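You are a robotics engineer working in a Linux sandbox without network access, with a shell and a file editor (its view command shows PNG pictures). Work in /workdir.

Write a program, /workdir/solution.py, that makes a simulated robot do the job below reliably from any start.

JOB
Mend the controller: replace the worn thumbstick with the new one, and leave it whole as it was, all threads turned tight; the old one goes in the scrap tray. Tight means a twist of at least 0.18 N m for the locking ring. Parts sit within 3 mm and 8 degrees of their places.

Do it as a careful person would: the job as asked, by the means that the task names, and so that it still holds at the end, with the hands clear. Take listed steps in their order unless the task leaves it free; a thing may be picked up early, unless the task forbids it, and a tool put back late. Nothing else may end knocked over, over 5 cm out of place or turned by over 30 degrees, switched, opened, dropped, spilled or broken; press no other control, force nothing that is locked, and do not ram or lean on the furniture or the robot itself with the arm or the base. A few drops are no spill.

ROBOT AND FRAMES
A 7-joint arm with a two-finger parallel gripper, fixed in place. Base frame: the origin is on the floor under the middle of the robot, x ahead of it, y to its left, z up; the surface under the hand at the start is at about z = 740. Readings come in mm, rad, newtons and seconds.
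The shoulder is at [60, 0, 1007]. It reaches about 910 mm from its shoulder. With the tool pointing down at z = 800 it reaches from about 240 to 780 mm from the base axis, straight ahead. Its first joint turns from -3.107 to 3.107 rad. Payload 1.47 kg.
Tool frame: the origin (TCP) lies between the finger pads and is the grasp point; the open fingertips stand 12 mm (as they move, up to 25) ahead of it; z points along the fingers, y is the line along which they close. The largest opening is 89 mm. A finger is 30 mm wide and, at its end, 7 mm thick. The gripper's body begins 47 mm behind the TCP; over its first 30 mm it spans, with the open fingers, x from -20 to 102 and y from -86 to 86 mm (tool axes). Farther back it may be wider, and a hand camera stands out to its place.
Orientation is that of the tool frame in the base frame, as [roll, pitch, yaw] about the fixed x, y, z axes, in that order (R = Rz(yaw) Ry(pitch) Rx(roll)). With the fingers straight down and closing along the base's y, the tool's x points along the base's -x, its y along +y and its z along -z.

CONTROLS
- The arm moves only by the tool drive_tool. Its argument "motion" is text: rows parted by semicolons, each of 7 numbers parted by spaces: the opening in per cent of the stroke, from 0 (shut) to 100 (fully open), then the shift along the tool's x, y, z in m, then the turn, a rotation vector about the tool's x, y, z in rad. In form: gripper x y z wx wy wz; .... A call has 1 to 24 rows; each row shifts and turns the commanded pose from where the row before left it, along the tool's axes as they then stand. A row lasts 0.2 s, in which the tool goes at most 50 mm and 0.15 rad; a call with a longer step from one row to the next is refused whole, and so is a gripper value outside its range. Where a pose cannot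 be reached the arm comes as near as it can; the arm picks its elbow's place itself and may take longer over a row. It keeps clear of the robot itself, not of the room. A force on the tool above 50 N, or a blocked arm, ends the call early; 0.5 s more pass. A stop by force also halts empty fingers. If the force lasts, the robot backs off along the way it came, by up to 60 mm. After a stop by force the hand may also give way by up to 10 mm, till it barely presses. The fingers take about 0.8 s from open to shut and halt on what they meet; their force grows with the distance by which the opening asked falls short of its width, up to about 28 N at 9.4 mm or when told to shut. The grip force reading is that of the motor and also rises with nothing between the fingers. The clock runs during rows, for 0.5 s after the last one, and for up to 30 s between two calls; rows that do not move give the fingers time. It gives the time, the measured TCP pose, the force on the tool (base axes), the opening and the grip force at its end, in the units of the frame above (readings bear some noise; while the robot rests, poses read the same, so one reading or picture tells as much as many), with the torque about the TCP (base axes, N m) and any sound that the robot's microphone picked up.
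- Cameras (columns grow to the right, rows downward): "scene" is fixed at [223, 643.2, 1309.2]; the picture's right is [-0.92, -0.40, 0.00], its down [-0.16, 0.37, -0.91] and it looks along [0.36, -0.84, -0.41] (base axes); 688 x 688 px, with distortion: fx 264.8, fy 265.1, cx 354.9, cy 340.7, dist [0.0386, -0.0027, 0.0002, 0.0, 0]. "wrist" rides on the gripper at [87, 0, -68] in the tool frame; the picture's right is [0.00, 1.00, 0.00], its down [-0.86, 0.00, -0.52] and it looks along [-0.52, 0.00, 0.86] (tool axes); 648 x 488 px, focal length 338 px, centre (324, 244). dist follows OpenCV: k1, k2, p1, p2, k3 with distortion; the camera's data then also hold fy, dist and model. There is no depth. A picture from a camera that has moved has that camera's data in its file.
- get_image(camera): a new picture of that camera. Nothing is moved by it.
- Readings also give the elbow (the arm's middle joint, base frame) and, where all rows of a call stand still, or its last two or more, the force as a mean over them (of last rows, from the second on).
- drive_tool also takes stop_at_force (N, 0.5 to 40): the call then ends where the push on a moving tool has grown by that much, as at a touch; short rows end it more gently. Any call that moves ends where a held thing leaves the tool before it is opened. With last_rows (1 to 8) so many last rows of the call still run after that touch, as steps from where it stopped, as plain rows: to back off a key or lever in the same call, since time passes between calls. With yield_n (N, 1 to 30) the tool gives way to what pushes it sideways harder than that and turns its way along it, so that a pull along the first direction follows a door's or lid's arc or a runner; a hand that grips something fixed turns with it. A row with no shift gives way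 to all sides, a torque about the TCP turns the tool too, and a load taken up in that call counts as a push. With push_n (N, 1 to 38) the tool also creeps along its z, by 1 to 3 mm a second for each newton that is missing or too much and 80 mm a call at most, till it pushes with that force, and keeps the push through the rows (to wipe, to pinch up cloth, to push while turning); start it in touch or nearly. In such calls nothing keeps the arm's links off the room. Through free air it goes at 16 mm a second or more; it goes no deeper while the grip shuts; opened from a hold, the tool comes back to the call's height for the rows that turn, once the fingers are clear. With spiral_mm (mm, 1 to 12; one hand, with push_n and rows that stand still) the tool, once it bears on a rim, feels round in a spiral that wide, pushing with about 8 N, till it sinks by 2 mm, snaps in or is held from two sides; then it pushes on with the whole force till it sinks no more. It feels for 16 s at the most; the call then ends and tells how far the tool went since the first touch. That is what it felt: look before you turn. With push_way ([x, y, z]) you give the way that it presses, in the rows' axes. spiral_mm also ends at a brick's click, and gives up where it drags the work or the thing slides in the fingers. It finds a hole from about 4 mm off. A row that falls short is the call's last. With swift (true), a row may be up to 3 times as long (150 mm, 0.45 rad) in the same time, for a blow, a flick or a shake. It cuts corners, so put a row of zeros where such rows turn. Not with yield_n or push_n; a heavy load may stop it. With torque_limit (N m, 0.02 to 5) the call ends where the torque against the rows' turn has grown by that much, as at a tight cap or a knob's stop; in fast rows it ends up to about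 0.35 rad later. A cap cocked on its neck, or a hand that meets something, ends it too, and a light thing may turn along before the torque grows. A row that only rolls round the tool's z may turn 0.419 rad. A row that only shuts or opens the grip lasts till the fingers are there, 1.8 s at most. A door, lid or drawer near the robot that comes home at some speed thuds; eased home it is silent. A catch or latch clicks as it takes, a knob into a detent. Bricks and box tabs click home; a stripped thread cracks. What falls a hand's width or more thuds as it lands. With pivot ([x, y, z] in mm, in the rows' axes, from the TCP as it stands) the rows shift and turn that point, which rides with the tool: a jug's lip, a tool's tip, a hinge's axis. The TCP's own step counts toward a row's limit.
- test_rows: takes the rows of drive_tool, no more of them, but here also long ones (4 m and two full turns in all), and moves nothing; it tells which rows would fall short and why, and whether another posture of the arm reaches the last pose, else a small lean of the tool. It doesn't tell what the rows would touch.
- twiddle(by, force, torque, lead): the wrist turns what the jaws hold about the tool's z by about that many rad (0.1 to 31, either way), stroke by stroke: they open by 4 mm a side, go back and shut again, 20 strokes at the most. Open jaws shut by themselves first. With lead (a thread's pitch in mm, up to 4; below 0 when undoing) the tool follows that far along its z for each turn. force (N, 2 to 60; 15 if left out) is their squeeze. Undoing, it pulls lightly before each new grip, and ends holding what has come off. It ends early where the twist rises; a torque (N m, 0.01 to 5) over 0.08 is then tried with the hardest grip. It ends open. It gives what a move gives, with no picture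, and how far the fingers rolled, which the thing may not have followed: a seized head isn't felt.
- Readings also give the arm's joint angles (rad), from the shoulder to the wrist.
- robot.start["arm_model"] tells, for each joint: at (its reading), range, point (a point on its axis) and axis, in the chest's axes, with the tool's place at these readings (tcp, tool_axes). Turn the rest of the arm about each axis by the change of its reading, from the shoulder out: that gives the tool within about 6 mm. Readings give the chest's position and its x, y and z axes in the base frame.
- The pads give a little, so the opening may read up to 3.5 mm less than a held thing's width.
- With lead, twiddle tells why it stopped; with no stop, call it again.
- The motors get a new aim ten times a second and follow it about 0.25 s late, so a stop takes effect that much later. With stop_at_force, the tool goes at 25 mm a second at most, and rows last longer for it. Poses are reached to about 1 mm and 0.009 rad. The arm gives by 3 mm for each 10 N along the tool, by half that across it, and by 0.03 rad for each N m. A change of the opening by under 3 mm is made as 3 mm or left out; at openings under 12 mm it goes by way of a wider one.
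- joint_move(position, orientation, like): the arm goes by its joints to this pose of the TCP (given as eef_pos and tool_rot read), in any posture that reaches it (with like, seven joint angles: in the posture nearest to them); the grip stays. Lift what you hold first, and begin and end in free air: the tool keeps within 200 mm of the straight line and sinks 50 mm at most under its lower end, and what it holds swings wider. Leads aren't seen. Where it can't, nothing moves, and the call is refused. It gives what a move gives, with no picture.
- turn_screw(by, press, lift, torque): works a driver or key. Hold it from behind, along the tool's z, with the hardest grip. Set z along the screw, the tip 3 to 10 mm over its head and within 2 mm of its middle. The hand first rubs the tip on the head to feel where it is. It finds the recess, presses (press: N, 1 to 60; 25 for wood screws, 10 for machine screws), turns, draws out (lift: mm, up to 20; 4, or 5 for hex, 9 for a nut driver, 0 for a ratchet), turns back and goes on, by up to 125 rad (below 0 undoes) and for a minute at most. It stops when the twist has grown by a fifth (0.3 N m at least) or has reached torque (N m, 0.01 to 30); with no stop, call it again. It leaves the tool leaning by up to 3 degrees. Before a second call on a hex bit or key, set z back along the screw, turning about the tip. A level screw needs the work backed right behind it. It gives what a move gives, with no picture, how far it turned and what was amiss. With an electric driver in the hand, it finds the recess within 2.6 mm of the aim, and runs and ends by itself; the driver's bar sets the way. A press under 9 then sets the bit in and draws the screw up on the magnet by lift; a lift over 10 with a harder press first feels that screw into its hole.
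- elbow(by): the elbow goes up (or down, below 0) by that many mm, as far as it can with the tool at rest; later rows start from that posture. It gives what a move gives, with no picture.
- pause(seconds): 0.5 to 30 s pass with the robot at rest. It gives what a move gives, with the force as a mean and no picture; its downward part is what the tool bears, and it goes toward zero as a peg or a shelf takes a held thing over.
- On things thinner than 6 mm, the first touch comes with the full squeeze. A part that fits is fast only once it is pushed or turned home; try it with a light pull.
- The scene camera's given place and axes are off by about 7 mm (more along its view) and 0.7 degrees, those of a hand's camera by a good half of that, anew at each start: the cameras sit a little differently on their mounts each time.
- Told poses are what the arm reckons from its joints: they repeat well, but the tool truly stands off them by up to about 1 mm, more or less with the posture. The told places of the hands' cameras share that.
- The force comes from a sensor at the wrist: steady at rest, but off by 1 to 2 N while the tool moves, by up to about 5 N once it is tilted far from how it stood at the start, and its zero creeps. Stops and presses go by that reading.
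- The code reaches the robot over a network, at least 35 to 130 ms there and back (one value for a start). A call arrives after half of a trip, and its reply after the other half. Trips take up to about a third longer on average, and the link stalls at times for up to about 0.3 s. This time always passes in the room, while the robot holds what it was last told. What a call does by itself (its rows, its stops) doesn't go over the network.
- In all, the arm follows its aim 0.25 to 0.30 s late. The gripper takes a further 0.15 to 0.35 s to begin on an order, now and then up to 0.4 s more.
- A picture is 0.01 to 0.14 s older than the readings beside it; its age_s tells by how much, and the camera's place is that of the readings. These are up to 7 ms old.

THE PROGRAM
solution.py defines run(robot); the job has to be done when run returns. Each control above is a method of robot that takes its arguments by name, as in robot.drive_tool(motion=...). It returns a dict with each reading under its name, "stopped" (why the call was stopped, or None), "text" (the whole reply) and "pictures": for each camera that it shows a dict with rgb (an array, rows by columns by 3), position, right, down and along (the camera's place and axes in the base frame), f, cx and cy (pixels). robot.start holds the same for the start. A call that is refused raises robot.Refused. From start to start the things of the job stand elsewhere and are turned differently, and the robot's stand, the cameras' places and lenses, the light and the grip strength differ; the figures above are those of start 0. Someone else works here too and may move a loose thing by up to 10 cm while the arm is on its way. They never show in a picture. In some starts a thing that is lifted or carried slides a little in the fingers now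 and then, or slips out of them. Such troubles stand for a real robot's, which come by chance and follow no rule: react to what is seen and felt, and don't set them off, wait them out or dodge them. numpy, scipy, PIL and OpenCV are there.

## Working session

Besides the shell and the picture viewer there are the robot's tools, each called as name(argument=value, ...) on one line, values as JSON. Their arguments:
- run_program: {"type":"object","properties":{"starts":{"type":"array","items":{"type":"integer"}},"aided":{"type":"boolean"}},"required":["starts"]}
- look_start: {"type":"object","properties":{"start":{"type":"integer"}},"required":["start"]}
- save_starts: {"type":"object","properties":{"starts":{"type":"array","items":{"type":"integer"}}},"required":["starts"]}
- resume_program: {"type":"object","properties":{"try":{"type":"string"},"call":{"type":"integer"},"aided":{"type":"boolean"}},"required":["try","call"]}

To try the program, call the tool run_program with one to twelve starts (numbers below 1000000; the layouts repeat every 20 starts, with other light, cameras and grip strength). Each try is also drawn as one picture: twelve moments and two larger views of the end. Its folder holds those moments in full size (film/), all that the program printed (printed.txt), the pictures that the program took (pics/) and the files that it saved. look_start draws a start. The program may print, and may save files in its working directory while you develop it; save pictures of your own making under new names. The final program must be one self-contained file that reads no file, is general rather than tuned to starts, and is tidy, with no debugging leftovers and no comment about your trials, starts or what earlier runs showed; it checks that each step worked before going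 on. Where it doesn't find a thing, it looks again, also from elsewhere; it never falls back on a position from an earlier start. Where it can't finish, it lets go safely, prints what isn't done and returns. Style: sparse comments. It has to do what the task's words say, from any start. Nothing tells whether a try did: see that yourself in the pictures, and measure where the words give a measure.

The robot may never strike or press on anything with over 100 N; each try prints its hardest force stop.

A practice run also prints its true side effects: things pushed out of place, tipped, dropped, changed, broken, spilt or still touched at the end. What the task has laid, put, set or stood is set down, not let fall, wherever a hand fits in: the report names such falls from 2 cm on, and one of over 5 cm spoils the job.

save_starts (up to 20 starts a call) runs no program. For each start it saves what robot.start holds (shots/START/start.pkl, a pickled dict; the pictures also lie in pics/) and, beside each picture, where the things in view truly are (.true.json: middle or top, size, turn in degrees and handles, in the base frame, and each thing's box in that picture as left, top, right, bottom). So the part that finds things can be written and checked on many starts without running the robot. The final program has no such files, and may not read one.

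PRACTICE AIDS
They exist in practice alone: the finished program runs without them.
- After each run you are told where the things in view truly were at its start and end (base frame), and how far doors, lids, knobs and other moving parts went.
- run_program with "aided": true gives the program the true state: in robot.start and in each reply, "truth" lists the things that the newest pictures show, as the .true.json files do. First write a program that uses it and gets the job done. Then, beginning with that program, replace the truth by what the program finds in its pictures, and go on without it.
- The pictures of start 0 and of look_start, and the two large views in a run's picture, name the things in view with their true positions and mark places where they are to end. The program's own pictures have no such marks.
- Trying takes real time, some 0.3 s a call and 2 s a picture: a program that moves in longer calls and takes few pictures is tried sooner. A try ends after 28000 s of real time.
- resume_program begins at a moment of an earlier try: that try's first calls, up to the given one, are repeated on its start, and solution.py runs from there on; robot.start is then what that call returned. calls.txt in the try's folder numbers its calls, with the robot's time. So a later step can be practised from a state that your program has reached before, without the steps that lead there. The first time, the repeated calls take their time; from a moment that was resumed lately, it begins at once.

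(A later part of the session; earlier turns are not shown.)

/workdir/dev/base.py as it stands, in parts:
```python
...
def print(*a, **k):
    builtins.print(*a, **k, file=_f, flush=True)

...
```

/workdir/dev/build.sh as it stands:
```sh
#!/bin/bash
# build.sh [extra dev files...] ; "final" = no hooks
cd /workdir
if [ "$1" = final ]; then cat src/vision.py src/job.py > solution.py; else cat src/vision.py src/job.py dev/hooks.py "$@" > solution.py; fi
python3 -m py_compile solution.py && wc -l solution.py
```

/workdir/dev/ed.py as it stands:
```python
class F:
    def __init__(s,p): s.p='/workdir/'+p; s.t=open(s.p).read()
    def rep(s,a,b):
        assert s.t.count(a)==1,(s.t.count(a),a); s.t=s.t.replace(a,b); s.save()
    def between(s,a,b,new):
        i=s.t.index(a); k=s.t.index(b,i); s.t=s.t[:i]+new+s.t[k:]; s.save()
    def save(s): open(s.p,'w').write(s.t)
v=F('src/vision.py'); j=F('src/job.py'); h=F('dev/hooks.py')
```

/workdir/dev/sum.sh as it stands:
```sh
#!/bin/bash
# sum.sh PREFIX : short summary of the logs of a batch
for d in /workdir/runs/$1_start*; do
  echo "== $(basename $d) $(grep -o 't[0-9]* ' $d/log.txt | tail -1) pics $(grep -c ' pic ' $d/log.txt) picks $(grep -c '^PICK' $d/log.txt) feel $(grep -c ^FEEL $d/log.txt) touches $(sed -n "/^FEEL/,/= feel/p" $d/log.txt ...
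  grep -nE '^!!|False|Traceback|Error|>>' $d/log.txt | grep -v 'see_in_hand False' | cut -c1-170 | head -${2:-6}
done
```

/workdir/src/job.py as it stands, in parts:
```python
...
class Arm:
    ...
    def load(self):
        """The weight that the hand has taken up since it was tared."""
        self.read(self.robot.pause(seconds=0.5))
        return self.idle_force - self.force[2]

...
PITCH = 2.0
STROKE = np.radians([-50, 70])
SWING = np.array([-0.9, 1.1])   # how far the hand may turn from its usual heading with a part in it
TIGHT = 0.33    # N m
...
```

run_program(starts=[5016,5017,5018,5019,5020,5021,5022,5023,5024,5025,5026,5027])

```text
start 5016: the program ran to its end; ended at 444 s after 264 calls; force stops 0; side effects: none; picture: runs/045_start5016/film.png
truly, at the start (base frame, mm): new thumbstick middle [654.0, 386.0, 759.0], turned -74.0 degrees; face plate middle [625.0, 200.0, 784.0], turned -90.0 degrees; locking ring middle [625.0, 200.0, 777.0], turned -90.0 degrees; worn thumbstick middle [630.0, 200.0, 785.0], turned -90.0 degrees; scrap tray top [625.0, -20.0, 744.0], turned -90.0 degrees
truly, at the end (base frame, mm): new thumbstick middle [631.0, 199.0, 785.0], turned -91.0 degrees; face plate middle [625.0, 199.0, 784.0], turned -88.0 degrees; locking ring middle [625.0, 199.0, 777.0], turned -51.0 degrees; worn thumbstick middle [624.0, -21.0, 759.0], turned -88.0 degrees; scrap tray top [625.0, -20.0, 744.0], turned -90.0 degrees; scrap tray middle [625.0, -20.0, 752.0], turned -90.0 degrees; controller body middle [587.0, 201.0, 763.0], turned -92.0 degrees
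The controller is mended.

start 5017: the program ran to its end; ended at 435 s after 246 calls; force stops 0; side effects: none; picture: runs/045_start5017/film.png
truly, at the start (base frame, mm): new thumbstick middle [632.0, 429.0, 759.0], turned -51.0 degrees; face plate middle [625.0, 200.0, 784.0], turned -90.0 degrees; locking ring middle [625.0, 200.0, 777.0], turned -90.0 degrees; worn thumbstick middle [630.0, 200.0, 785.0], turned -90.0 degrees; scrap tray top [625.0, -20.0, 744.0], turned -90.0 degrees; controller body middle [587.0, 200.0, 763.0], turned -90.0 degrees; spares tray middle [632.0, 429.0, 746.0], turned -57.0 degrees
truly, at the end (base frame, mm): new thumbstick middle [631.0, 199.0, 785.0], turned -92.0 degrees; face plate middle [626.0, 200.0, 784.0], turned -91.0 degrees; locking ring middle [625.0, 200.0, 777.0], turned -42.0 degrees; worn thumbstick middle [624.0, -22.0, 759.0], turned -89.0 degrees; scrap tray top [625.0, -20.0, 744.0], turned -90.0 degrees; scrap tray middle [625.0, -20.0, 752.0], turned -90.0 degrees; controller body middle [587.0, 201.0, 763.0], turned -92.0 degrees; leaflet middle [796.0, 90.0, 873.0], turned -90.0 degrees
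The controller is mended.

start 5018: the program ran to its end; ended at 416 s after 234 calls; force stops 0; side effects: none; picture: runs/045_start5018/film.png
truly, at the start (base frame, mm): new thumbstick middle [653.0, 331.0, 759.0], turned -46.0 degrees; face plate middle [625.0, 200.0, 784.0], turned -90.0 degrees; locking ring middle [625.0, 200.0, 777.0], turned -90.0 degrees; worn thumbstick middle [630.0, 200.0, 785.0], turned -90.0 degrees; scrap tray top [625.0, -20.0, 744.0], turned -90.0 degrees; scrap tray middle [625.0, -20.0, 752.0], turned -90.0 degrees; controller body middle [587.0, 200.0, 763.0], turned -90.0 degrees
truly, at the end (base frame, mm): new thumbstick middle [630.0, 199.0, 785.0], turned -91.0 degrees; face plate middle [625.0, 200.0, 784.0], turned -92.0 degrees; locking ring middle [625.0, 199.0, 777.0], turned -52.0 degrees; worn thumbstick middle [625.0, -22.0, 759.0], turned -89.0 degrees; scrap tray top [625.0, -20.0, 744.0], turned -90.0 degrees; scrap tray middle [625.0, -20.0, 752.0], turned -90.0 degrees; controller body middle [587.0, 201.0, 763.0], turned -92.0 degrees; leaflet middle [846.0, 184.0, 873.0], turned -93.0 degrees
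The controller is mended.

start 5019: the program ran to its end; ended at 420 s after 244 calls; force stops 0; side effects: none; picture: runs/045_start5019/film.png
truly, at the start (base frame, mm): new thumbstick middle [676.0, 446.0, 759.0], turned -104.0 degrees; face plate middle [725.0, 200.0, 784.0], turned -90.0 degrees; locking ring middle [725.0, 200.0, 777.0], turned -90.0 degrees; worn thumbstick middle [730.0, 200.0, 785.0], turned -90.0 degrees; scrap tray top [725.0, -20.0, 744.0], turned -90.0 degrees; scrap tray middle [725.0, -20.0, 752.0], turned -90.0 degrees
truly, at the end (base frame, mm): face plate middle [726.0, 200.0, 784.0], turned -92.0 degrees; locking ring middle [725.0, 200.0, 777.0], turned -51.0 degrees; worn thumbstick middle [724.0, -21.0, 759.0], turned -89.0 degrees; scrap tray top [725.0, -20.0, 744.0], turned -90.0 degrees; scrap tray middle [725.0, -20.0, 752.0], turned -90.0 degrees; controller body middle [687.0, 201.0, 763.0], turned -92.0 degrees
The controller is mended.

start 5020: the program ran to its end; ended at 412 s after 227 calls; force stops 0; side effects: none; picture: runs/045_start5020/film.png
truly, at the start (base frame, mm): new thumbstick middle [528.0, 260.0, 759.0], turned -98.0 degrees; face plate middle [625.0, 150.0, 784.0], turned -90.0 degrees; locking ring middle [625.0, 150.0, 777.0], turned -90.0 degrees; worn thumbstick middle [630.0, 150.0, 785.0], turned -90.0 degrees; scrap tray top [625.0, -70.0, 744.0], turned -90.0 degrees; controller body middle [587.0, 150.0, 763.0], turned -90.0 degrees; scrap tray middle [625.0, -70.0, 752.0], turned -90.0 degrees; spares tray middle [528.0, 260.0, 746.0], turned -104.0 degrees
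truly, at the end (base frame, mm): new thumbstick middle [629.0, 149.0, 785.0], turned -92.0 degrees; face plate middle [625.0, 149.0, 784.0], turned -92.0 degrees; locking ring middle [624.0, 149.0, 777.0], turned -49.0 degrees; worn thumbstick middle [624.0, -73.0, 759.0], turned -89.0 degrees; scrap tray top [625.0, -70.0, 744.0], turned -90.0 degrees; scrap tray middle [625.0, -70.0, 752.0], turned -90.0 degrees; controller body middle [586.0, 151.0, 763.0], turned -92.0 degrees; leaflet middle [859.0, 93.0, 873.0], turned -96.0 degrees; spares tray middle [528.0, 260.0, 746.0], turned -104.0 degrees
The controller is mended.

start 5021: the program ran to its end; ended at 440 s after 244 calls; force stops 0; side effects: none; picture: runs/045_start5021/film.png
truly, at the start (base frame, mm): new thumbstick middle [687.0, 368.0, 759.0], turned -49.0 degrees; face plate middle [675.0, 200.0, 784.0], turned -90.0 degrees; locking ring middle [675.0, 200.0, 777.0], turned -90.0 degrees; worn thumbstick middle [680.0, 200.0, 785.0], turned -90.0 degrees; scrap tray top [675.0, -20.0, 744.0], turned -90.0 degrees; scrap tray middle [675.0, -20.0, 752.0], turned -90.0 degrees; controller body middle [637.0, 200.0, 763.0], turned -90.0 degrees
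truly, at the end (base frame, mm): new thumbstick middle [680.0, 199.0, 785.0], turned -92.0 degrees; face plate middle [675.0, 199.0, 784.0], turned -93.0 degrees; locking ring middle [675.0, 199.0, 777.0], turned -52.0 degrees; worn thumbstick middle [675.0, -22.0, 759.0], turned -88.0 degrees; scrap tray top [675.0, -20.0, 744.0], turned -90.0 degrees; scrap tray middle [675.0, -20.0, 752.0], turned -90.0 degrees; controller body middle [637.0, 201.0, 763.0], turned -92.0 degrees
The controller is mended.

start 5022: the program ran to its end; ended at 396 s after 227 calls; force stops 0; side effects: none; picture: runs/045_start5022/film.png
truly, at the start (base frame, mm): new thumbstick middle [614.0, 376.0, 759.0], turned -75.0 degrees; face plate middle [725.0, 200.0, 784.0], turned -90.0 degrees; locking ring middle [725.0, 200.0, 777.0], turned -90.0 degrees; worn thumbstick middle [730.0, 200.0, 785.0], turned -90.0 degrees; scrap tray top [725.0, -20.0, 744.0], turned -90.0 degrees; controller body middle [687.0, 200.0, 763.0], turned -90.0 degrees; scrap tray middle [725.0, -20.0, 752.0], turned -90.0 degrees
truly, at the end (base frame, mm): new thumbstick middle [729.0, 200.0, 785.0], turned -92.0 degrees; face plate middle [724.0, 200.0, 784.0], turned -91.0 degrees; locking ring middle [724.0, 200.0, 777.0], turned -50.0 degrees; worn thumbstick middle [723.0, -22.0, 759.0], turned -89.0 degrees; scrap tray top [725.0, -20.0, 744.0], turned -90.0 degrees; scrap tray middle [725.0, -20.0, 752.0], turned -90.0 degrees; controller body middle [686.0, 201.0, 763.0], turned -92.0 degrees
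The controller is mended.

start 5023: the program ran to its end; ended at 407 s after 226 calls; force stops 0; side effects: none; picture: runs/045_start5023/film.png
truly, at the start (base frame, mm): new thumbstick middle [561.0, 423.0, 759.0], turned -117.0 degrees; face plate middle [625.0, 200.0, 784.0], turned -90.0 degrees; locking ring middle [625.0, 200.0, 777.0], turned -90.0 degrees; worn thumbstick middle [630.0, 200.0, 785.0], turned -90.0 degrees; scrap tray top [625.0, -20.0, 744.0], turned -90.0 degrees; scrap tray middle [625.0, -20.0, 752.0], turned -90.0 degrees; controller body middle [587.0, 200.0, 763.0], turned -90.0 degrees
truly, at the end (base frame, mm): new thumbstick middle [630.0, 199.0, 785.0], turned -92.0 degrees; face plate middle [625.0, 199.0, 784.0], turned -92.0 degrees; locking ring middle [625.0, 199.0, 777.0], turned -52.0 degrees; worn thumbstick middle [623.0, -23.0, 759.0], turned -89.0 degrees; scrap tray top [625.0, -20.0, 744.0], turned -90.0 degrees; scrap tray middle [625.0, -20.0, 752.0], turned -90.0 degrees; controller body middle [587.0, 201.0, 763.0], turned -92.0 degrees; leaflet middle [815.0, 169.0, 873.0], turned -92.0 degrees
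The controller is mended.

start 5024: the program ran to its end; ended at 434 s after 245 calls; force stops 0; side effects: none; picture: runs/045_start5024/film.png
truly, at the start (base frame, mm): new thumbstick middle [715.0, 324.0, 759.0], turned -81.0 degrees; face plate middle [675.0, 150.0, 784.0], turned -90.0 degrees; locking ring middle [675.0, 150.0, 777.0], turned -90.0 degrees; worn thumbstick middle [680.0, 150.0, 785.0], turned -90.0 degrees; scrap tray top [675.0, -70.0, 744.0], turned -90.0 degrees; controller body middle [637.0, 150.0, 763.0], turned -90.0 degrees; spares tray middle [715.0, 324.0, 746.0], turned -87.0 degrees
truly, at the end (base frame, mm): new thumbstick middle [679.0, 149.0, 785.0], turned -92.0 degrees; face plate middle [674.0, 149.0, 784.0], turned -92.0 degrees; locking ring middle [674.0, 149.0, 777.0], turned -54.0 degrees; worn thumbstick middle [676.0, -72.0, 759.0], turned -89.0 degrees; scrap tray top [675.0, -70.0, 744.0], turned -90.0 degrees; scrap tray middle [675.0, -70.0, 752.0], turned -90.0 degrees; controller body middle [636.0, 151.0, 763.0], turned -92.0 degrees
The controller is mended.

start 5025: the program ran to its end; ended at 416 s after 227 calls; force stops 0; side effects: none; picture: runs/045_start5025/film.png
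truly, at the start (base frame, mm): new thumbstick middle [601.0, 295.0, 759.0], turned -51.0 degrees; face plate middle [675.0, 150.0, 784.0], turned -90.0 degrees; locking ring middle [675.0, 150.0, 777.0], turned -90.0 degrees; worn thumbstick middle [680.0, 150.0, 785.0], turned -90.0 degrees; scrap tray top [675.0, -70.0, 744.0], turned -90.0 degrees; scrap tray middle [675.0, -70.0, 752.0], turned -90.0 degrees; controller body middle [637.0, 150.0, 763.0], turned -90.0 degrees
truly, at the end (base frame, mm): new thumbstick middle [680.0, 149.0, 785.0], turned -93.0 degrees; face plate middle [675.0, 149.0, 784.0], turned -93.0 degrees; locking ring middle [675.0, 149.0, 777.0], turned -52.0 degrees; worn thumbstick middle [674.0, -73.0, 759.0], turned -89.0 degrees; scrap tray top [675.0, -70.0, 744.0], turned -90.0 degrees; scrap tray middle [675.0, -70.0, 752.0], turned -90.0 degrees; controller body middle [637.0, 151.0, 763.0], turned -92.0 degrees
The controller is mended.

start 5026: the program ran to its end; ended at 397 s after 225 calls; force stops 0; side effects: none; picture: runs/045_start5026/film.png
truly, at the start (base frame, mm): new thumbstick middle [606.0, 436.0, 759.0], turned -118.0 degrees; face plate middle [625.0, 200.0, 784.0], turned -90.0 degrees; locking ring middle [625.0, 200.0, 777.0], turned -90.0 degrees; worn thumbstick middle [630.0, 200.0, 785.0], turned -90.0 degrees; scrap tray top [625.0, -20.0, 744.0], turned -90.0 degrees; controller body middle [587.0, 200.0, 763.0], turned -90.0 degrees
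truly, at the end (base frame, mm): new thumbstick middle [629.0, 199.0, 785.0], turned -92.0 degrees; face plate middle [624.0, 200.0, 784.0], turned -92.0 degrees; locking ring middle [624.0, 199.0, 777.0], turned -46.0 degrees; worn thumbstick middle [625.0, -21.0, 759.0], turned -89.0 degrees; scrap tray top [625.0, -20.0, 744.0], turned -90.0 degrees; scrap tray middle [625.0, -20.0, 752.0], turned -90.0 degrees; controller body middle [586.0, 201.0, 763.0], turned -92.0 degrees
The controller is mended.

start 5027: the program ran to its end; ended at 414 s after 228 calls; force stops 0; side effects: none; picture: runs/045_start5027/film.png
truly, at the start (base frame, mm): new thumbstick middle [652.0, 380.0, 759.0], turned -124.0 degrees; face plate middle [725.0, 150.0, 784.0], turned -90.0 degrees; locking ring middle [725.0, 150.0, 777.0], turned -90.0 degrees; worn thumbstick middle [730.0, 150.0, 785.0], turned -90.0 degrees; scrap tray top [725.0, -70.0, 744.0], turned -90.0 degrees
truly, at the end (base frame, mm): new thumbstick middle [729.0, 150.0, 785.0], turned -92.0 degrees; face plate middle [724.0, 149.0, 784.0], turned -92.0 degrees; locking ring middle [724.0, 150.0, 777.0], turned -52.0 degrees; worn thumbstick middle [724.0, -72.0, 759.0], turned -89.0 degrees; scrap tray top [725.0, -70.0, 744.0], turned -90.0 degrees; scrap tray middle [725.0, -70.0, 752.0], turned -90.0 degrees; controller body middle [687.0, 151.0, 763.0], turned -92.0 degrees
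The controller is mended.
```

```bash
cd /workdir && python3 - <<'E'
import glob,json,re
for d in sorted(glob.glob('runs/03[34]_*')+glob.glob('runs/04[34]_*')):
    try: M=json.load(open(d+'/meta.json'))
    except Exception as e: continue
    ys=[]
    for m in M:
        for t in m['truth'] or []:
            if t['name'].startswith('locking') and 'centre' in t:
                y=(round(t['yaw']),round(t['centre'][2]))
                if not ys or ys[-1]!=y: ys.append(y)
    print(d[5:],' '.join('%d@%d'%y for y in ys[-9:]))
E
```

```text
033_start0 -90@777 -43@783 -43@746
033_start1 -90@777 -42@782 -42@746 -41@746 -41@835 -41@802 -41@781 -49@777
033_start10 -19@746 -19@747 -20@746 -20@782 -20@746 -20@836 -19@803 -19@781 -30@777
033_start13 -90@777 -40@782 -40@746 -40@836 -40@802 -40@781 -51@777
033_start17 -90@777 -34@783 -34@746 -34@837 -34@802 -34@781 -44@777
033_start2 -8@746 -11@746 9@746 40@780 19@746 19@836 19@802 19@781 10@777
033_start3 -90@777 -41@782 -41@746 -40@836 -41@802 -40@781 -49@777
033_start4 -90@777 -28@782 -28@746
033_start5 -90@777 -41@782 -41@746 -40@746 -40@836 -40@803 -40@781 -49@777
033_start6 -90@777 -37@782 -37@746 -37@836 -37@802 -37@781 -47@777
033_start7 -90@777 -42@782 -41@746 -41@836 -41@801 -41@781 -50@777
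033_start8 -18@746 -16@746 -15@746 -15@782 -15@746 -15@837 -15@802 -15@781 -25@777
034_start0 -90@777 -40@782 -40@746 -39@836 -39@802 -40@781 -50@777
034_start10 -90@777 -42@782 -42@746 -42@836 -42@802 -42@781 -52@777
034_start11 -90@777 -42@782 -41@746 -44@746 -44@836 -44@802 -44@781 -54@777
034_start12 -90@777 -41@782 -41@746 -41@836 -41@803 -41@781 -50@777
034_start14 -90@777 -42@782 -41@746 -41@781 -41@746 -41@836 -41@804 -41@781 -51@777
034_start15 -90@777 -30@782 -30@746 -31@746 -36@837 -36@803 -36@781 -45@777
034_start16 -90@777
034_start18 -29@746 -29@836 -22@788 25@782 25@746 25@834 25@802 25@781 14@777
034_start19 -90@777 -40@782 -40@746 -40@837 -40@802 -40@781 -49@777
034_start3 -90@777 -41@782 -41@746 -41@836 -41@803 -41@781 -50@777
034_start6 -90@777 -41@781 -42@746 -42@836 -41@802 -42@781 -51@777
034_start9 -90@777 -40@782 -41@746 -40@746 -40@836 -40@801 -39@781 -48@777
043_start201 -90@777 -42@782 -42@746 -42@837 -41@804 -41@781 -51@777
043_start202 -90@777 -41@781 -41@746 -41@836 -41@803 -41@781 -48@777
043_start208 -41@837 -41@804 -41@802 -41@782 -41@746 -41@835 -41@804 -41@781 -50@777
043_start312 -90@777 -45@782 -45@746 -44@836 -44@803 -44@781 -53@777
043_start314 -90@777 -41@781 -41@746 -41@835 -41@802 -41@781 -51@777
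043_start318 -90@777 -43@781 -43@746 -43@836 -43@804 -43@781 -53@777
044_start404 -90@777 -42@780 -35@746 -35@836 -35@802 -34@803 -35@781 -44@777
044_start405 -90@777 -42@782 -42@746 -42@836 -42@804 -42@781 -51@777
044_start406 -90@777 -35@781 -36@746 -35@836 -35@803 -35@781 -44@777
044_start407 -90@777 -41@782 -41@746 -41@837 -41@803 -41@781 -51@777
044_start408 -90@777 -40@782 -40@746 -40@837 -40@804 -40@781 -49@777
044_start409 -90@777 -41@782 -41@746 -41@836 -41@803 -41@781 -49@777
044_start410 -90@777 -43@783 -43@746 -37@837 -36@803 -36@781 -47@777
044_start411 -90@777 -41@783 -41@746 -41@837 -41@803 -41@781 -52@777
044_start412 -90@777 -34@783 -34@746 -33@835 -33@802 -33@781 -41@777
044_start413 -90@777 -41@781 -41@746 -41@836 -41@802 -41@781 -51@777
044_start414 -90@777 -42@782 -42@746 -42@835 -42@801 -42@781 -52@777
044_start415 -90@777 -31@780 -31@746 -32@836 -32@802 -32@781 -41@777
```

```bash
cd /workdir/dev && python3 - <<'E'
from ed import *
j.rep("STROKE = np.radians([-50, 70])\n","STROKE = np.radians([-44, 70])  # seven of them, less the swing back, leave the ring facing as it did\n")
E
cd ..; dev/build.sh
```

```text
1291 solution.py
```

run_program(starts=[616,617,618,619,620,621,622,623,624,632,635,626], aided=true)

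```text
start 616: the program ran to its end; ended at 424 s after 246 calls; force stops 0; side effects: none; picture: runs/046_start616/film.png
truly, at the start (base frame, mm): new thumbstick middle [654.0, 386.0, 759.0], turned -74.0 degrees; face plate middle [625.0, 200.0, 784.0], turned -90.0 degrees; locking ring middle [625.0, 200.0, 777.0], turned -90.0 degrees; worn thumbstick middle [630.0, 200.0, 785.0], turned -90.0 degrees; scrap tray top [625.0, -20.0, 744.0], turned -90.0 degrees; scrap tray middle [625.0, -20.0, 752.0], turned -90.0 degrees; controller body middle [587.0, 200.0, 763.0], turned -90.0 degrees
truly, at the end (base frame, mm): new thumbstick middle [630.0, 199.0, 785.0], turned -92.0 degrees; face plate middle [625.0, 200.0, 784.0], turned -93.0 degrees; locking ring middle [625.0, 199.0, 777.0], turned -93.0 degrees; worn thumbstick middle [626.0, -22.0, 759.0], turned -88.0 degrees; scrap tray top [625.0, -20.0, 744.0], turned -90.0 degrees; scrap tray middle [625.0, -20.0, 752.0], turned -90.0 degrees; controller body middle [587.0, 201.0, 763.0], turned -92.0 degrees
The controller is mended.

start 617: the program ran to its end; ended at 436 s after 244 calls; force stops 0; side effects: none; picture: runs/046_start617/film.png
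truly, at the start (base frame, mm): new thumbstick middle [632.0, 429.0, 759.0], turned -51.0 degrees; face plate middle [625.0, 200.0, 784.0], turned -90.0 degrees; locking ring middle [625.0, 200.0, 777.0], turned -90.0 degrees; worn thumbstick middle [630.0, 200.0, 785.0], turned -90.0 degrees; scrap tray top [625.0, -20.0, 744.0], turned -90.0 degrees; controller body middle [587.0, 200.0, 763.0], turned -90.0 degrees
truly, at the end (base frame, mm): new thumbstick middle [629.0, 199.0, 785.0], turned -92.0 degrees; face plate middle [624.0, 199.0, 784.0], turned -91.0 degrees; locking ring middle [624.0, 199.0, 777.0], turned -92.0 degrees; worn thumbstick middle [624.0, -25.0, 759.0], turned -100.0 degrees; scrap tray top [625.0, -20.0, 744.0], turned -90.0 degrees; scrap tray middle [625.0, -20.0, 752.0], turned -90.0 degrees; controller body middle [586.0, 201.0, 763.0], turned -92.0 degrees; leaflet middle [796.0, 90.0, 873.0], turned -90.0 degrees
The controller is mended.

start 618: the program ran to its end; ended at 406 s after 238 calls; force stops 0; side effects: none; picture: runs/046_start618/film.png
truly, at the start (base frame, mm): new thumbstick middle [653.0, 331.0, 759.0], turned -46.0 degrees; face plate middle [625.0, 200.0, 784.0], turned -90.0 degrees; locking ring middle [625.0, 200.0, 777.0], turned -90.0 degrees; worn thumbstick middle [630.0, 200.0, 785.0], turned -90.0 degrees; scrap tray top [625.0, -20.0, 744.0], turned -90.0 degrees; scrap tray middle [625.0, -20.0, 752.0], turned -90.0 degrees
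truly, at the end (base frame, mm): new thumbstick middle [630.0, 199.0, 785.0], turned -93.0 degrees; face plate middle [626.0, 199.0, 784.0], turned -92.0 degrees; locking ring middle [625.0, 199.0, 777.0], turned -90.0 degrees; worn thumbstick middle [625.0, -22.0, 759.0], turned -89.0 degrees; scrap tray top [625.0, -20.0, 744.0], turned -90.0 degrees; scrap tray middle [625.0, -20.0, 752.0], turned -90.0 degrees; controller body middle [587.0, 201.0, 763.0], turned -92.0 degrees; leaflet middle [846.0, 184.0, 873.0], turned -93.0 degrees
The controller is mended.

start 619: the program ran to its end; ended at 441 s after 246 calls; force stops 0; side effects: none; picture: runs/046_start619/film.png
truly, at the start (base frame, mm): new thumbstick middle [676.0, 446.0, 759.0], turned -104.0 degrees; face plate middle [725.0, 200.0, 784.0], turned -90.0 degrees; locking ring middle [725.0, 200.0, 777.0], turned -90.0 degrees; worn thumbstick middle [730.0, 200.0, 785.0], turned -90.0 degrees; scrap tray top [725.0, -20.0, 744.0], turned -90.0 degrees; scrap tray middle [725.0, -20.0, 752.0], turned -90.0 degrees
truly, at the end (base frame, mm): new thumbstick middle [731.0, 200.0, 785.0], turned -91.0 degrees; face plate middle [726.0, 201.0, 784.0], turned -91.0 degrees; locking ring middle [725.0, 200.0, 777.0], turned -94.0 degrees; worn thumbstick middle [724.0, -20.0, 759.0], turned -88.0 degrees; scrap tray top [725.0, -20.0, 744.0], turned -90.0 degrees; scrap tray middle [725.0, -20.0, 752.0], turned -90.0 degrees; controller body middle [687.0, 201.0, 763.0], turned -91.0 degrees
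The controller is mended.

start 620: the program ran to its end; ended at 402 s after 230 calls; force stops 0; side effects: none; picture: runs/046_start620/film.png
truly, at the start (base frame, mm): new thumbstick middle [528.0, 260.0, 759.0], turned -98.0 degrees; face plate middle [625.0, 150.0, 784.0], turned -90.0 degrees; locking ring middle [625.0, 150.0, 777.0], turned -90.0 degrees; worn thumbstick middle [630.0, 150.0, 785.0], turned -90.0 degrees; scrap tray top [625.0, -70.0, 744.0], turned -90.0 degrees; scrap tray middle [625.0, -70.0, 752.0], turned -90.0 degrees
truly, at the end (base frame, mm): new thumbstick middle [630.0, 150.0, 785.0], turned -90.0 degrees; face plate middle [625.0, 149.0, 784.0], turned -90.0 degrees; locking ring middle [625.0, 149.0, 777.0], turned -90.0 degrees; worn thumbstick middle [625.0, -72.0, 759.0], turned -88.0 degrees; scrap tray top [625.0, -70.0, 744.0], turned -90.0 degrees; scrap tray middle [625.0, -70.0, 752.0], turned -90.0 degrees; controller body middle [587.0, 149.0, 763.0], turned -90.0 degrees; leaflet middle [859.0, 93.0, 873.0], turned -96.0 degrees; spares tray middle [528.0, 260.0, 746.0], turned -104.0 degrees
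The controller is mended.

start 621: the program ran to its end; ended at 433 s after 244 calls; force stops 0; side effects: none; picture: runs/046_start621/film.png
truly, at the start (base frame, mm): new thumbstick middle [687.0, 368.0, 759.0], turned -49.0 degrees; face plate middle [675.0, 200.0, 784.0], turned -90.0 degrees; locking ring middle [675.0, 200.0, 777.0], turned -90.0 degrees; worn thumbstick middle [680.0, 200.0, 785.0], turned -90.0 degrees; scrap tray top [675.0, -20.0, 744.0], turned -90.0 degrees; controller body middle [637.0, 200.0, 763.0], turned -90.0 degrees; scrap tray middle [675.0, -20.0, 752.0], turned -90.0 degrees; spares tray middle [687.0, 368.0, 746.0], turned -55.0 degrees
truly, at the end (base frame, mm): new thumbstick middle [679.0, 199.0, 785.0], turned -92.0 degrees; face plate middle [674.0, 200.0, 784.0], turned -91.0 degrees; locking ring middle [675.0, 199.0, 777.0], turned -88.0 degrees; worn thumbstick middle [673.0, -24.0, 759.0], turned -83.0 degrees; scrap tray top [675.0, -20.0, 744.0], turned -90.0 degrees; scrap tray middle [675.0, -20.0, 752.0], turned -90.0 degrees; controller body middle [637.0, 201.0, 763.0], turned -92.0 degrees
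The controller is mended.

start 622: the program ran to its end; ended at 412 s after 237 calls; force stops 0; side effects: none; picture: runs/046_start622/film.png
truly, at the start (base frame, mm): new thumbstick middle [614.0, 376.0, 759.0], turned -75.0 degrees; face plate middle [725.0, 200.0, 784.0], turned -90.0 degrees; locking ring middle [725.0, 200.0, 777.0], turned -90.0 degrees; worn thumbstick middle [730.0, 200.0, 785.0], turned -90.0 degrees; scrap tray top [725.0, -20.0, 744.0], turned -90.0 degrees; spares tray middle [614.0, 376.0, 746.0], turned -81.0 degrees; controller body middle [687.0, 200.0, 763.0], turned -90.0 degrees
truly, at the end (base frame, mm): new thumbstick middle [729.0, 199.0, 785.0], turned -91.0 degrees; face plate middle [725.0, 199.0, 784.0], turned -90.0 degrees; locking ring middle [725.0, 199.0, 777.0], turned -92.0 degrees; worn thumbstick middle [725.0, -22.0, 759.0], turned -89.0 degrees; scrap tray top [725.0, -20.0, 744.0], turned -90.0 degrees; scrap tray middle [725.0, -20.0, 752.0], turned -90.0 degrees; controller body middle [687.0, 201.0, 763.0], turned -92.0 degrees
The controller is mended.

start 623: the program ran to its end; ended at 389 s after 227 calls; force stops 0; side effects: none; picture: runs/046_start623/film.png
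truly, at the start (base frame, mm): new thumbstick middle [561.0, 423.0, 759.0], turned -117.0 degrees; face plate middle [625.0, 200.0, 784.0], turned -90.0 degrees; locking ring middle [625.0, 200.0, 777.0], turned -90.0 degrees; worn thumbstick middle [630.0, 200.0, 785.0], turned -90.0 degrees; scrap tray top [625.0, -20.0, 744.0], turned -90.0 degrees; controller body middle [587.0, 200.0, 763.0], turned -90.0 degrees
truly, at the end (base frame, mm): new thumbstick middle [630.0, 200.0, 785.0], turned -92.0 degrees; face plate middle [625.0, 200.0, 784.0], turned -91.0 degrees; locking ring middle [625.0, 200.0, 777.0], turned -93.0 degrees; worn thumbstick middle [625.0, -24.0, 759.0], turned -88.0 degrees; scrap tray top [625.0, -20.0, 744.0], turned -90.0 degrees; scrap tray middle [625.0, -20.0, 752.0], turned -90.0 degrees; controller body middle [587.0, 201.0, 763.0], turned -92.0 degrees; leaflet middle [815.0, 169.0, 873.0], turned -92.0 degrees
The controller is mended.

start 624: the program ran to its end; ended at 412 s after 245 calls; force stops 0; side effects: none; picture: runs/046_start624/film.png
truly, at the start (base frame, mm): new thumbstick middle [715.0, 324.0, 759.0], turned -81.0 degrees; face plate middle [675.0, 150.0, 784.0], turned -90.0 degrees; locking ring middle [675.0, 150.0, 777.0], turned -90.0 degrees; worn thumbstick middle [680.0, 150.0, 785.0], turned -90.0 degrees; scrap tray top [675.0, -70.0, 744.0], turned -90.0 degrees; controller body middle [637.0, 150.0, 763.0], turned -90.0 degrees; scrap tray middle [675.0, -70.0, 752.0], turned -90.0 degrees
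truly, at the end (base frame, mm): new thumbstick middle [681.0, 150.0, 785.0], turned -92.0 degrees; face plate middle [675.0, 149.0, 784.0], turned -93.0 degrees; locking ring middle [675.0, 149.0, 777.0], turned -88.0 degrees; worn thumbstick middle [674.0, -72.0, 759.0], turned -90.0 degrees; scrap tray top [675.0, -70.0, 744.0], turned -90.0 degrees; scrap tray middle [675.0, -70.0, 752.0], turned -90.0 degrees; controller body middle [637.0, 151.0, 763.0], turned -92.0 degrees
The controller is mended.

start 632: the program ran to its end; ended at 437 s after 247 calls; force stops 0; side effects: none; picture: runs/046_start632/film.png
truly, at the start (base frame, mm): new thumbstick middle [733.0, 445.0, 759.0], turned -55.0 degrees; face plate middle [675.0, 200.0, 784.0], turned -90.0 degrees; locking ring middle [675.0, 200.0, 777.0], turned -90.0 degrees; worn thumbstick middle [680.0, 200.0, 785.0], turned -90.0 degrees; scrap tray top [675.0, -20.0, 744.0], turned -90.0 degrees; scrap tray middle [675.0, -20.0, 752.0], turned -90.0 degrees
truly, at the end (base frame, mm): new thumbstick middle [681.0, 200.0, 785.0], turned -92.0 degrees; face plate middle [676.0, 199.0, 784.0], turned -93.0 degrees; locking ring middle [675.0, 200.0, 777.0], turned -92.0 degrees; worn thumbstick middle [674.0, -22.0, 759.0], turned -89.0 degrees; scrap tray top [675.0, -20.0, 744.0], turned -90.0 degrees; scrap tray middle [675.0, -20.0, 752.0], turned -90.0 degrees; controller body middle [638.0, 201.0, 763.0], turned -92.0 degrees
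The controller is mended.

start 635: the program ran to its end; ended at 435 s after 256 calls; force stops 0; side effects: none; picture: runs/046_start635/film.png
truly, at the start (base frame, mm): new thumbstick middle [525.0, 412.0, 759.0], turned -80.0 degrees; face plate middle [625.0, 200.0, 784.0], turned -90.0 degrees; locking ring middle [625.0, 200.0, 777.0], turned -90.0 degrees; worn thumbstick middle [630.0, 200.0, 785.0], turned -90.0 degrees; scrap tray top [625.0, -20.0, 744.0], turned -90.0 degrees; spares tray middle [525.0, 412.0, 746.0], turned -86.0 degrees; controller body middle [587.0, 200.0, 763.0], turned -90.0 degrees
truly, at the end (base frame, mm): new thumbstick middle [631.0, 199.0, 785.0], turned -92.0 degrees; face plate middle [626.0, 199.0, 784.0], turned -92.0 degrees; locking ring middle [626.0, 199.0, 777.0], turned -93.0 degrees; worn thumbstick middle [624.0, -23.0, 759.0], turned -88.0 degrees; scrap tray top [625.0, -20.0, 744.0], turned -90.0 degrees; scrap tray middle [625.0, -20.0, 752.0], turned -90.0 degrees; controller body middle [588.0, 200.0, 763.0], turned -92.0 degrees
The controller is mended.

start 626: the program ran to its end; ended at 400 s after 226 calls; force stops 0; side effects: none; picture: runs/046_start626/film.png
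truly, at the start (base frame, mm): new thumbstick middle [606.0, 436.0, 759.0], turned -118.0 degrees; face plate middle [625.0, 200.0, 784.0], turned -90.0 degrees; locking ring middle [625.0, 200.0, 777.0], turned -90.0 degrees; worn thumbstick middle [630.0, 200.0, 785.0], turned -90.0 degrees; scrap tray top [625.0, -20.0, 744.0], turned -90.0 degrees; controller body middle [587.0, 200.0, 763.0], turned -90.0 degrees
truly, at the end (base frame, mm): new thumbstick middle [629.0, 199.0, 785.0], turned -92.0 degrees; face plate middle [624.0, 199.0, 784.0], turned -94.0 degrees; locking ring middle [625.0, 199.0, 777.0], turned -91.0 degrees; worn thumbstick middle [625.0, -23.0, 759.0], turned -89.0 degrees; scrap tray top [625.0, -20.0, 744.0], turned -90.0 degrees; scrap tray middle [625.0, -20.0, 752.0], turned -90.0 degrees; controller body middle [587.0, 201.0, 763.0], turned -92.0 degrees
The controller is mended.
```

```bash
cd /workdir && dev/sum.sh 046 0; for d in runs/046_*; do echo -n "$d: strokes $(sed -n '/^SCREW_ON/,/= screw_on/p' $d/log.txt | grep -c torque_limit) twist "; sed -n '/^TIGHTEN/,/= tighten/p' $d/log.txt | grep -o 'T \[[^]]*\]' | awk -F, '{printf "%s ", $3}' | tr -d ']'; echo; done; sed -n '/^SCREW_ON/,$p' runs/046_start620/log.txt | tail -32 | sed 's/ q \[[^]]*\]//' | cut -c1-200; cat dev/x_break.py
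```

```text
== 046_start616 t424  pics 39 picks 7 feel 3 touches 3 hunts 0 | The controller is mended. 
== 046_start617 t436  pics 39 picks 7 feel 3 touches 3 hunts 0 | The controller is mended. 
== 046_start618 t406  pics 35 picks 6 feel 3 touches 3 hunts 0 | The controller is mended. 
== 046_start619 t441  pics 39 picks 7 feel 3 touches 3 hunts 0 | The controller is mended. 
== 046_start620 t402  pics 35 picks 6 feel 3 touches 4 hunts 0 | The controller is mended. 
== 046_start621 t433  pics 39 picks 7 feel 3 touches 3 hunts 0 | The controller is mended. 
== 046_start622 t412  pics 35 picks 6 feel 3 touches 6 hunts 0 | The controller is mended. 
== 046_start623 t389  pics 35 picks 6 feel 3 touches 3 hunts 0 | The controller is mended. 
== 046_start624 t412  pics 39 picks 7 feel 3 touches 3 hunts 0 | The controller is mended. 
== 046_start626 t400  pics 35 picks 6 feel 3 touches 2 hunts 0 | The controller is mended. 
== 046_start632 t437  pics 39 picks 7 feel 3 touches 4 hunts 0 | The controller is mended. 
== 046_start635 t435  pics 36 picks 6 feel 4 touches 8 hunts 0 | The controller is mended. 
runs/046_start616: strokes 7 twist  0.0  0.0  -0.01  0.0  0.01  -0.01  0.11  0.32 
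runs/046_start617: strokes 7 twist  0.0  0.0  0.0  -0.01  0.0  0.05  0.29  0.36 
runs/046_start618: strokes 7 twist  0.01  0.02  0.02  0.04  0.01  0.12  0.26  0.31  0.34  0.35  0.32  0.33  0.33  0.29  0.24  0.19  0.19  0.18  0.25  0.4 
runs/046_start619: strokes 7 twist  0.0  0.0  0.0  -0.02  0.04  0.1  0.19  0.32  0.32  0.38 
runs/046_start620: strokes 7 twist  0.0  0.0  0.0  -0.01  0.0  -0.01  0.22  0.31  0.36 
runs/046_start621: strokes 7 twist  -0.01  -0.01  -0.01  0.0  0.0  -0.01  0.29  0.35 
runs/046_start622: strokes 7 twist  0.0  0.0  0.0  0.0  0.11  0.18  0.26  0.34 
runs/046_start623: strokes 7 twist  0.01  0.02  0.01  0.02  0.03  0.18  0.28  0.32  0.37 
runs/046_start624: strokes 7 twist  0.02  0.02  0.02  0.02  0.02  0.07  0.26  0.33  0.37 
runs/046_start626: strokes 7 twist  0.0  -0.02  -0.02  -0.01  -0.02  -0.01  0.13  0.33 
runs/046_start632: strokes 7 twist  -0.01  0.0  -0.01  -0.01  -0.01  0.0  0.1  0.32 
runs/046_start635: strokes 7 twist  0.02  0.02  0.02  -0.02  0.07  0.19  0.27  0.32  0.35  0.37 
   #206 t363 [621.8, 150.8, 798.0] [3.141, 0.003, 2.807] e [-1.2 -0.3 -0. ] F [-0.26, -0.26, 0.09] T [0.03, -0.04, 0.0] w 67.6 seconds=0.5 
   #207 t365 [621.9, 150.8, 798.2] [3.14, 0.003, 2.807] e [-1.1 -0.3  0.2] F [-0.22, -0.36, 0.27] T [0.04, -0.01, 0.0] w 56.5 
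   #208 t370 [624.8, 150.3, 798.7] [3.133, -0.011, 0.81] e [ 1.8 -0.8  1.8] F [4.2, -1.1, -0.1] T [0.03, -0.06, 0.03] w 56.5 torque_limit=0.15 
   #209 t372 [624.8, 150.4, 798.6] [3.135, -0.011, 0.81] e [ 1.8 -0.7  1.7] F [0.28, -0.5, -0.24] T [0.06, -0.01, 0.01] w 67.6 
   #210 t376 [622.1, 150.9, 798.3] [3.14, 0.004, 2.806] e [-0.9 -0.2  0.3] F [-0.2, -0.2, -0.3] T [0.02, 0.01, 0.0] w 67.6 
   #211 t377 [622.5, 151.1, 798.3] [3.138, 0.004, 2.806] e [-0.5 -0.   0.3] F [-0.22, -0.38, -0.18] T [0.06, -0.01, 0.0] w 67.6 seconds=0.5 
   #212 t378 [622.5, 150.9, 798.5] [3.14, 0.004, 2.806] e [-0.5 -0.2  0.5] F [-0.25, -0.45, -0.08] T [0.05, -0.03, 0.0] w 56.5 
   #213 t381 [622.9, 151.3, 798.1] [3.136, 0.006, 2.063] e [-0.1  0.2  1.2] F [0.2, 1.4, 0.2] T [0.13, -0.03, -0.12] w 56.5 torque_limit=0.15 STOP stopped in row 11: the torque grew by the amount aske
 = screw_on True
TIGHTEN
   #214 t382 [623.0, 149.6, 798.0] [3.136, 0.004, 2.063] e [ 0.1 -1.7 -0.1] F [0.02, 0.46, -0.26] T [0.09, -0.01, 0.0] w 67.6 
   #215 t383 [623.0, 149.9, 797.9] [3.14, -0.005, 2.094] e [ 0.  -1.2 -0.1] F [0.0, -0.5, -0.2] T [0.07, 0.01, 0.0] w 67.6 
   #216 t384 [623.2, 149.6, 798.1] [3.138, -0.004, 2.092] e [ 0.2 -1.5  0.1] F [-0.04, -0.5, -0.17] T [0.07, 0.01, 0.0] w 67.6 seconds=0.5 
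   #217 t386 [623.5, 149.7, 798.4] [3.138, -0.004, 2.092] e [ 0.5 -1.4  0.4] F [-0.02, -0.41, -0.08] T [0.09, -0.05, -0.01] w 56.5 
   #218 t387 [623.7, 150.1, 798.6] [-3.138, 0.0, 2.072] e [ 0.7 -1.   0.6] F [-0.22, -0.51, -0.04] T [0.1, -0.06, 0.0] w 56.5 
   #219 t388 [623.6, 149.9, 798.5] [3.138, -0.004, 2.049] e [ 0.6 -1.2  0.5] F [0.24, 0.04, 1.38] T [0.17, -0.13, -0.01] w 56.5 
   #220 t390 [623.8, 149.3, 798.6] [-3.14, 0.002, 2.039] e [ 0.8 -1.8  0.6] F [0.45, -0.96, 1.06] T [0.11, -0.14, 0.22] w 56.5 
   #221 t391 [623.8, 149.4, 798.6] [-3.14, 0.003, 2.021] e [ 0.8 -1.7  0.6] F [1.39, -2.26, 1.82] T [0.03, -0.03, 0.31] w 56.5 
   #222 t392 [623.8, 149.3, 798.6] [3.142, 0.0, 2.002] e [ 0.8 -1.8  0.6] F [1.5, -2.68, 2.02] T [0.04, -0.04, 0.36] w 56.5 
 = tighten True
   #223 t393 [623.1, 149.5, 797.8] [-3.138, -0.002, 1.989] e [ 0.1 -1.6 -0.2] F [0.23, -1.24, 0.67] T [0.07, -0.04, 0.0] w 70.3 
   #224 t395 [623.8, 149.6, 848.3] [-3.14, -0.002, 1.989] e [ 0.8 -1.5  0.3] F [-0.1, -0.5, -0.1] T [0.07, -0.01, 0.0] w 70.3 
   #225 pic 33
  is_seated locking ring True [0.86] ('[ 1.8 -2.3 -0.8] y-0.1 t1.4', 'ERR [-0.  0. -1.] yaw 0.0 tilt 1.4/0')
   #226 t396 [623.4, 149.8, 851.5] [-3.14, -0.002, 1.989] e [ 0.4 -1.3 -0.1] F [-0.1, -0.5, -0.1] T [0.07, -0.01, -0.01] w 88.4 
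   #227 t399 [624.6, -98.0, 894.1] [3.14, -0.004, 1.588] e [ 0.1 -1.  -0.5] F [-0.2, -0.2, -0.1] T [0.04, -0.02, -0.01] w 88.4 
   #228 pic 34
  is_scrapped True [] [624. -72.]
WITHDRAW
   #229 t400 [624.6, -98.1, 894.0] [3.14, -0.002, 1.588] e [ 0.1 -1.1 -0.6] F [-0.27, -0.43, 0.02] T [0.06, -0.02, 0.0] w 88.4 
   #230 t402 [503.1, -79.0, 1029.5] [-3.138, -0.005, 1.309] e [-0.2 -2.  -0.1] F [-0.2, -0.8, -0.1] T [0.12, 0.0, 0.0] w 88.4 
cpu 15
_steps = Job.steps
def _breakaway(s):
    arm = s.arm
    tool, _, free = s.take_ring(0.3); out = []
    for k in range(1, 14):
        arm.go(tool @ pose(turn=-Z * 0.01 * k), rest=2); out.append(round(arm.twist - free, 2))
    _log('BREAKAWAY', out)
Job.steps = lambda s: _steps(s) + [('b', lambda: _breakaway(s))]
```

```bash
cd /workdir && grep -l "left the tool" runs/*/log.txt runs/*/calls.txt 2>/dev/null | head -30; grep -rIl -i "side effect\|fell \|dropped" runs --include=*.txt | grep -v log.txt | head; ls runs | sed 's/_start.*//' | uniq -c | tail -28 | tr '\n' ' '; tail -3 runs/045_start5019/calls.txt | cut -c1-200
```

```text
runs/015_start9/log.txt
runs/016_start25/log.txt
runs/020_start25/log.txt
runs/022_start6/log.txt
runs/027_start17/log.txt
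runs/027_start5/log.txt
runs/028_start5/log.txt
runs/033_start17/log.txt
runs/034_start6/log.txt
runs/041_start201/log.txt
      1 019      12 020      12 021      12 022       6 023       1 024       1 025      12 026      12 027       1 028       1 029       1 030       1 031       1 032      12 033      12 034       1 035       1 036       1 037       1 038       1 039       1 040      12 041      12 042       6 043      12 044      12 045      12 046 242 416.7 s get_image
243 417.6 s drive_tool
244 420.2 s drive_tool
```

```bash
cd /workdir && sed -i 's/^SEED, DROPS = .*/SEED, DROPS = 7, 1/; s/^CHANCE = .*/CHANCE = {"locking ring": 0.3, "face plate": 0.3, "worn thumbstick": 0.35, "new thumbstick": 0.6}/' dev/x_drop.py && dev/build.sh dev/x_drop.py
```

```text
1315 solution.py
```

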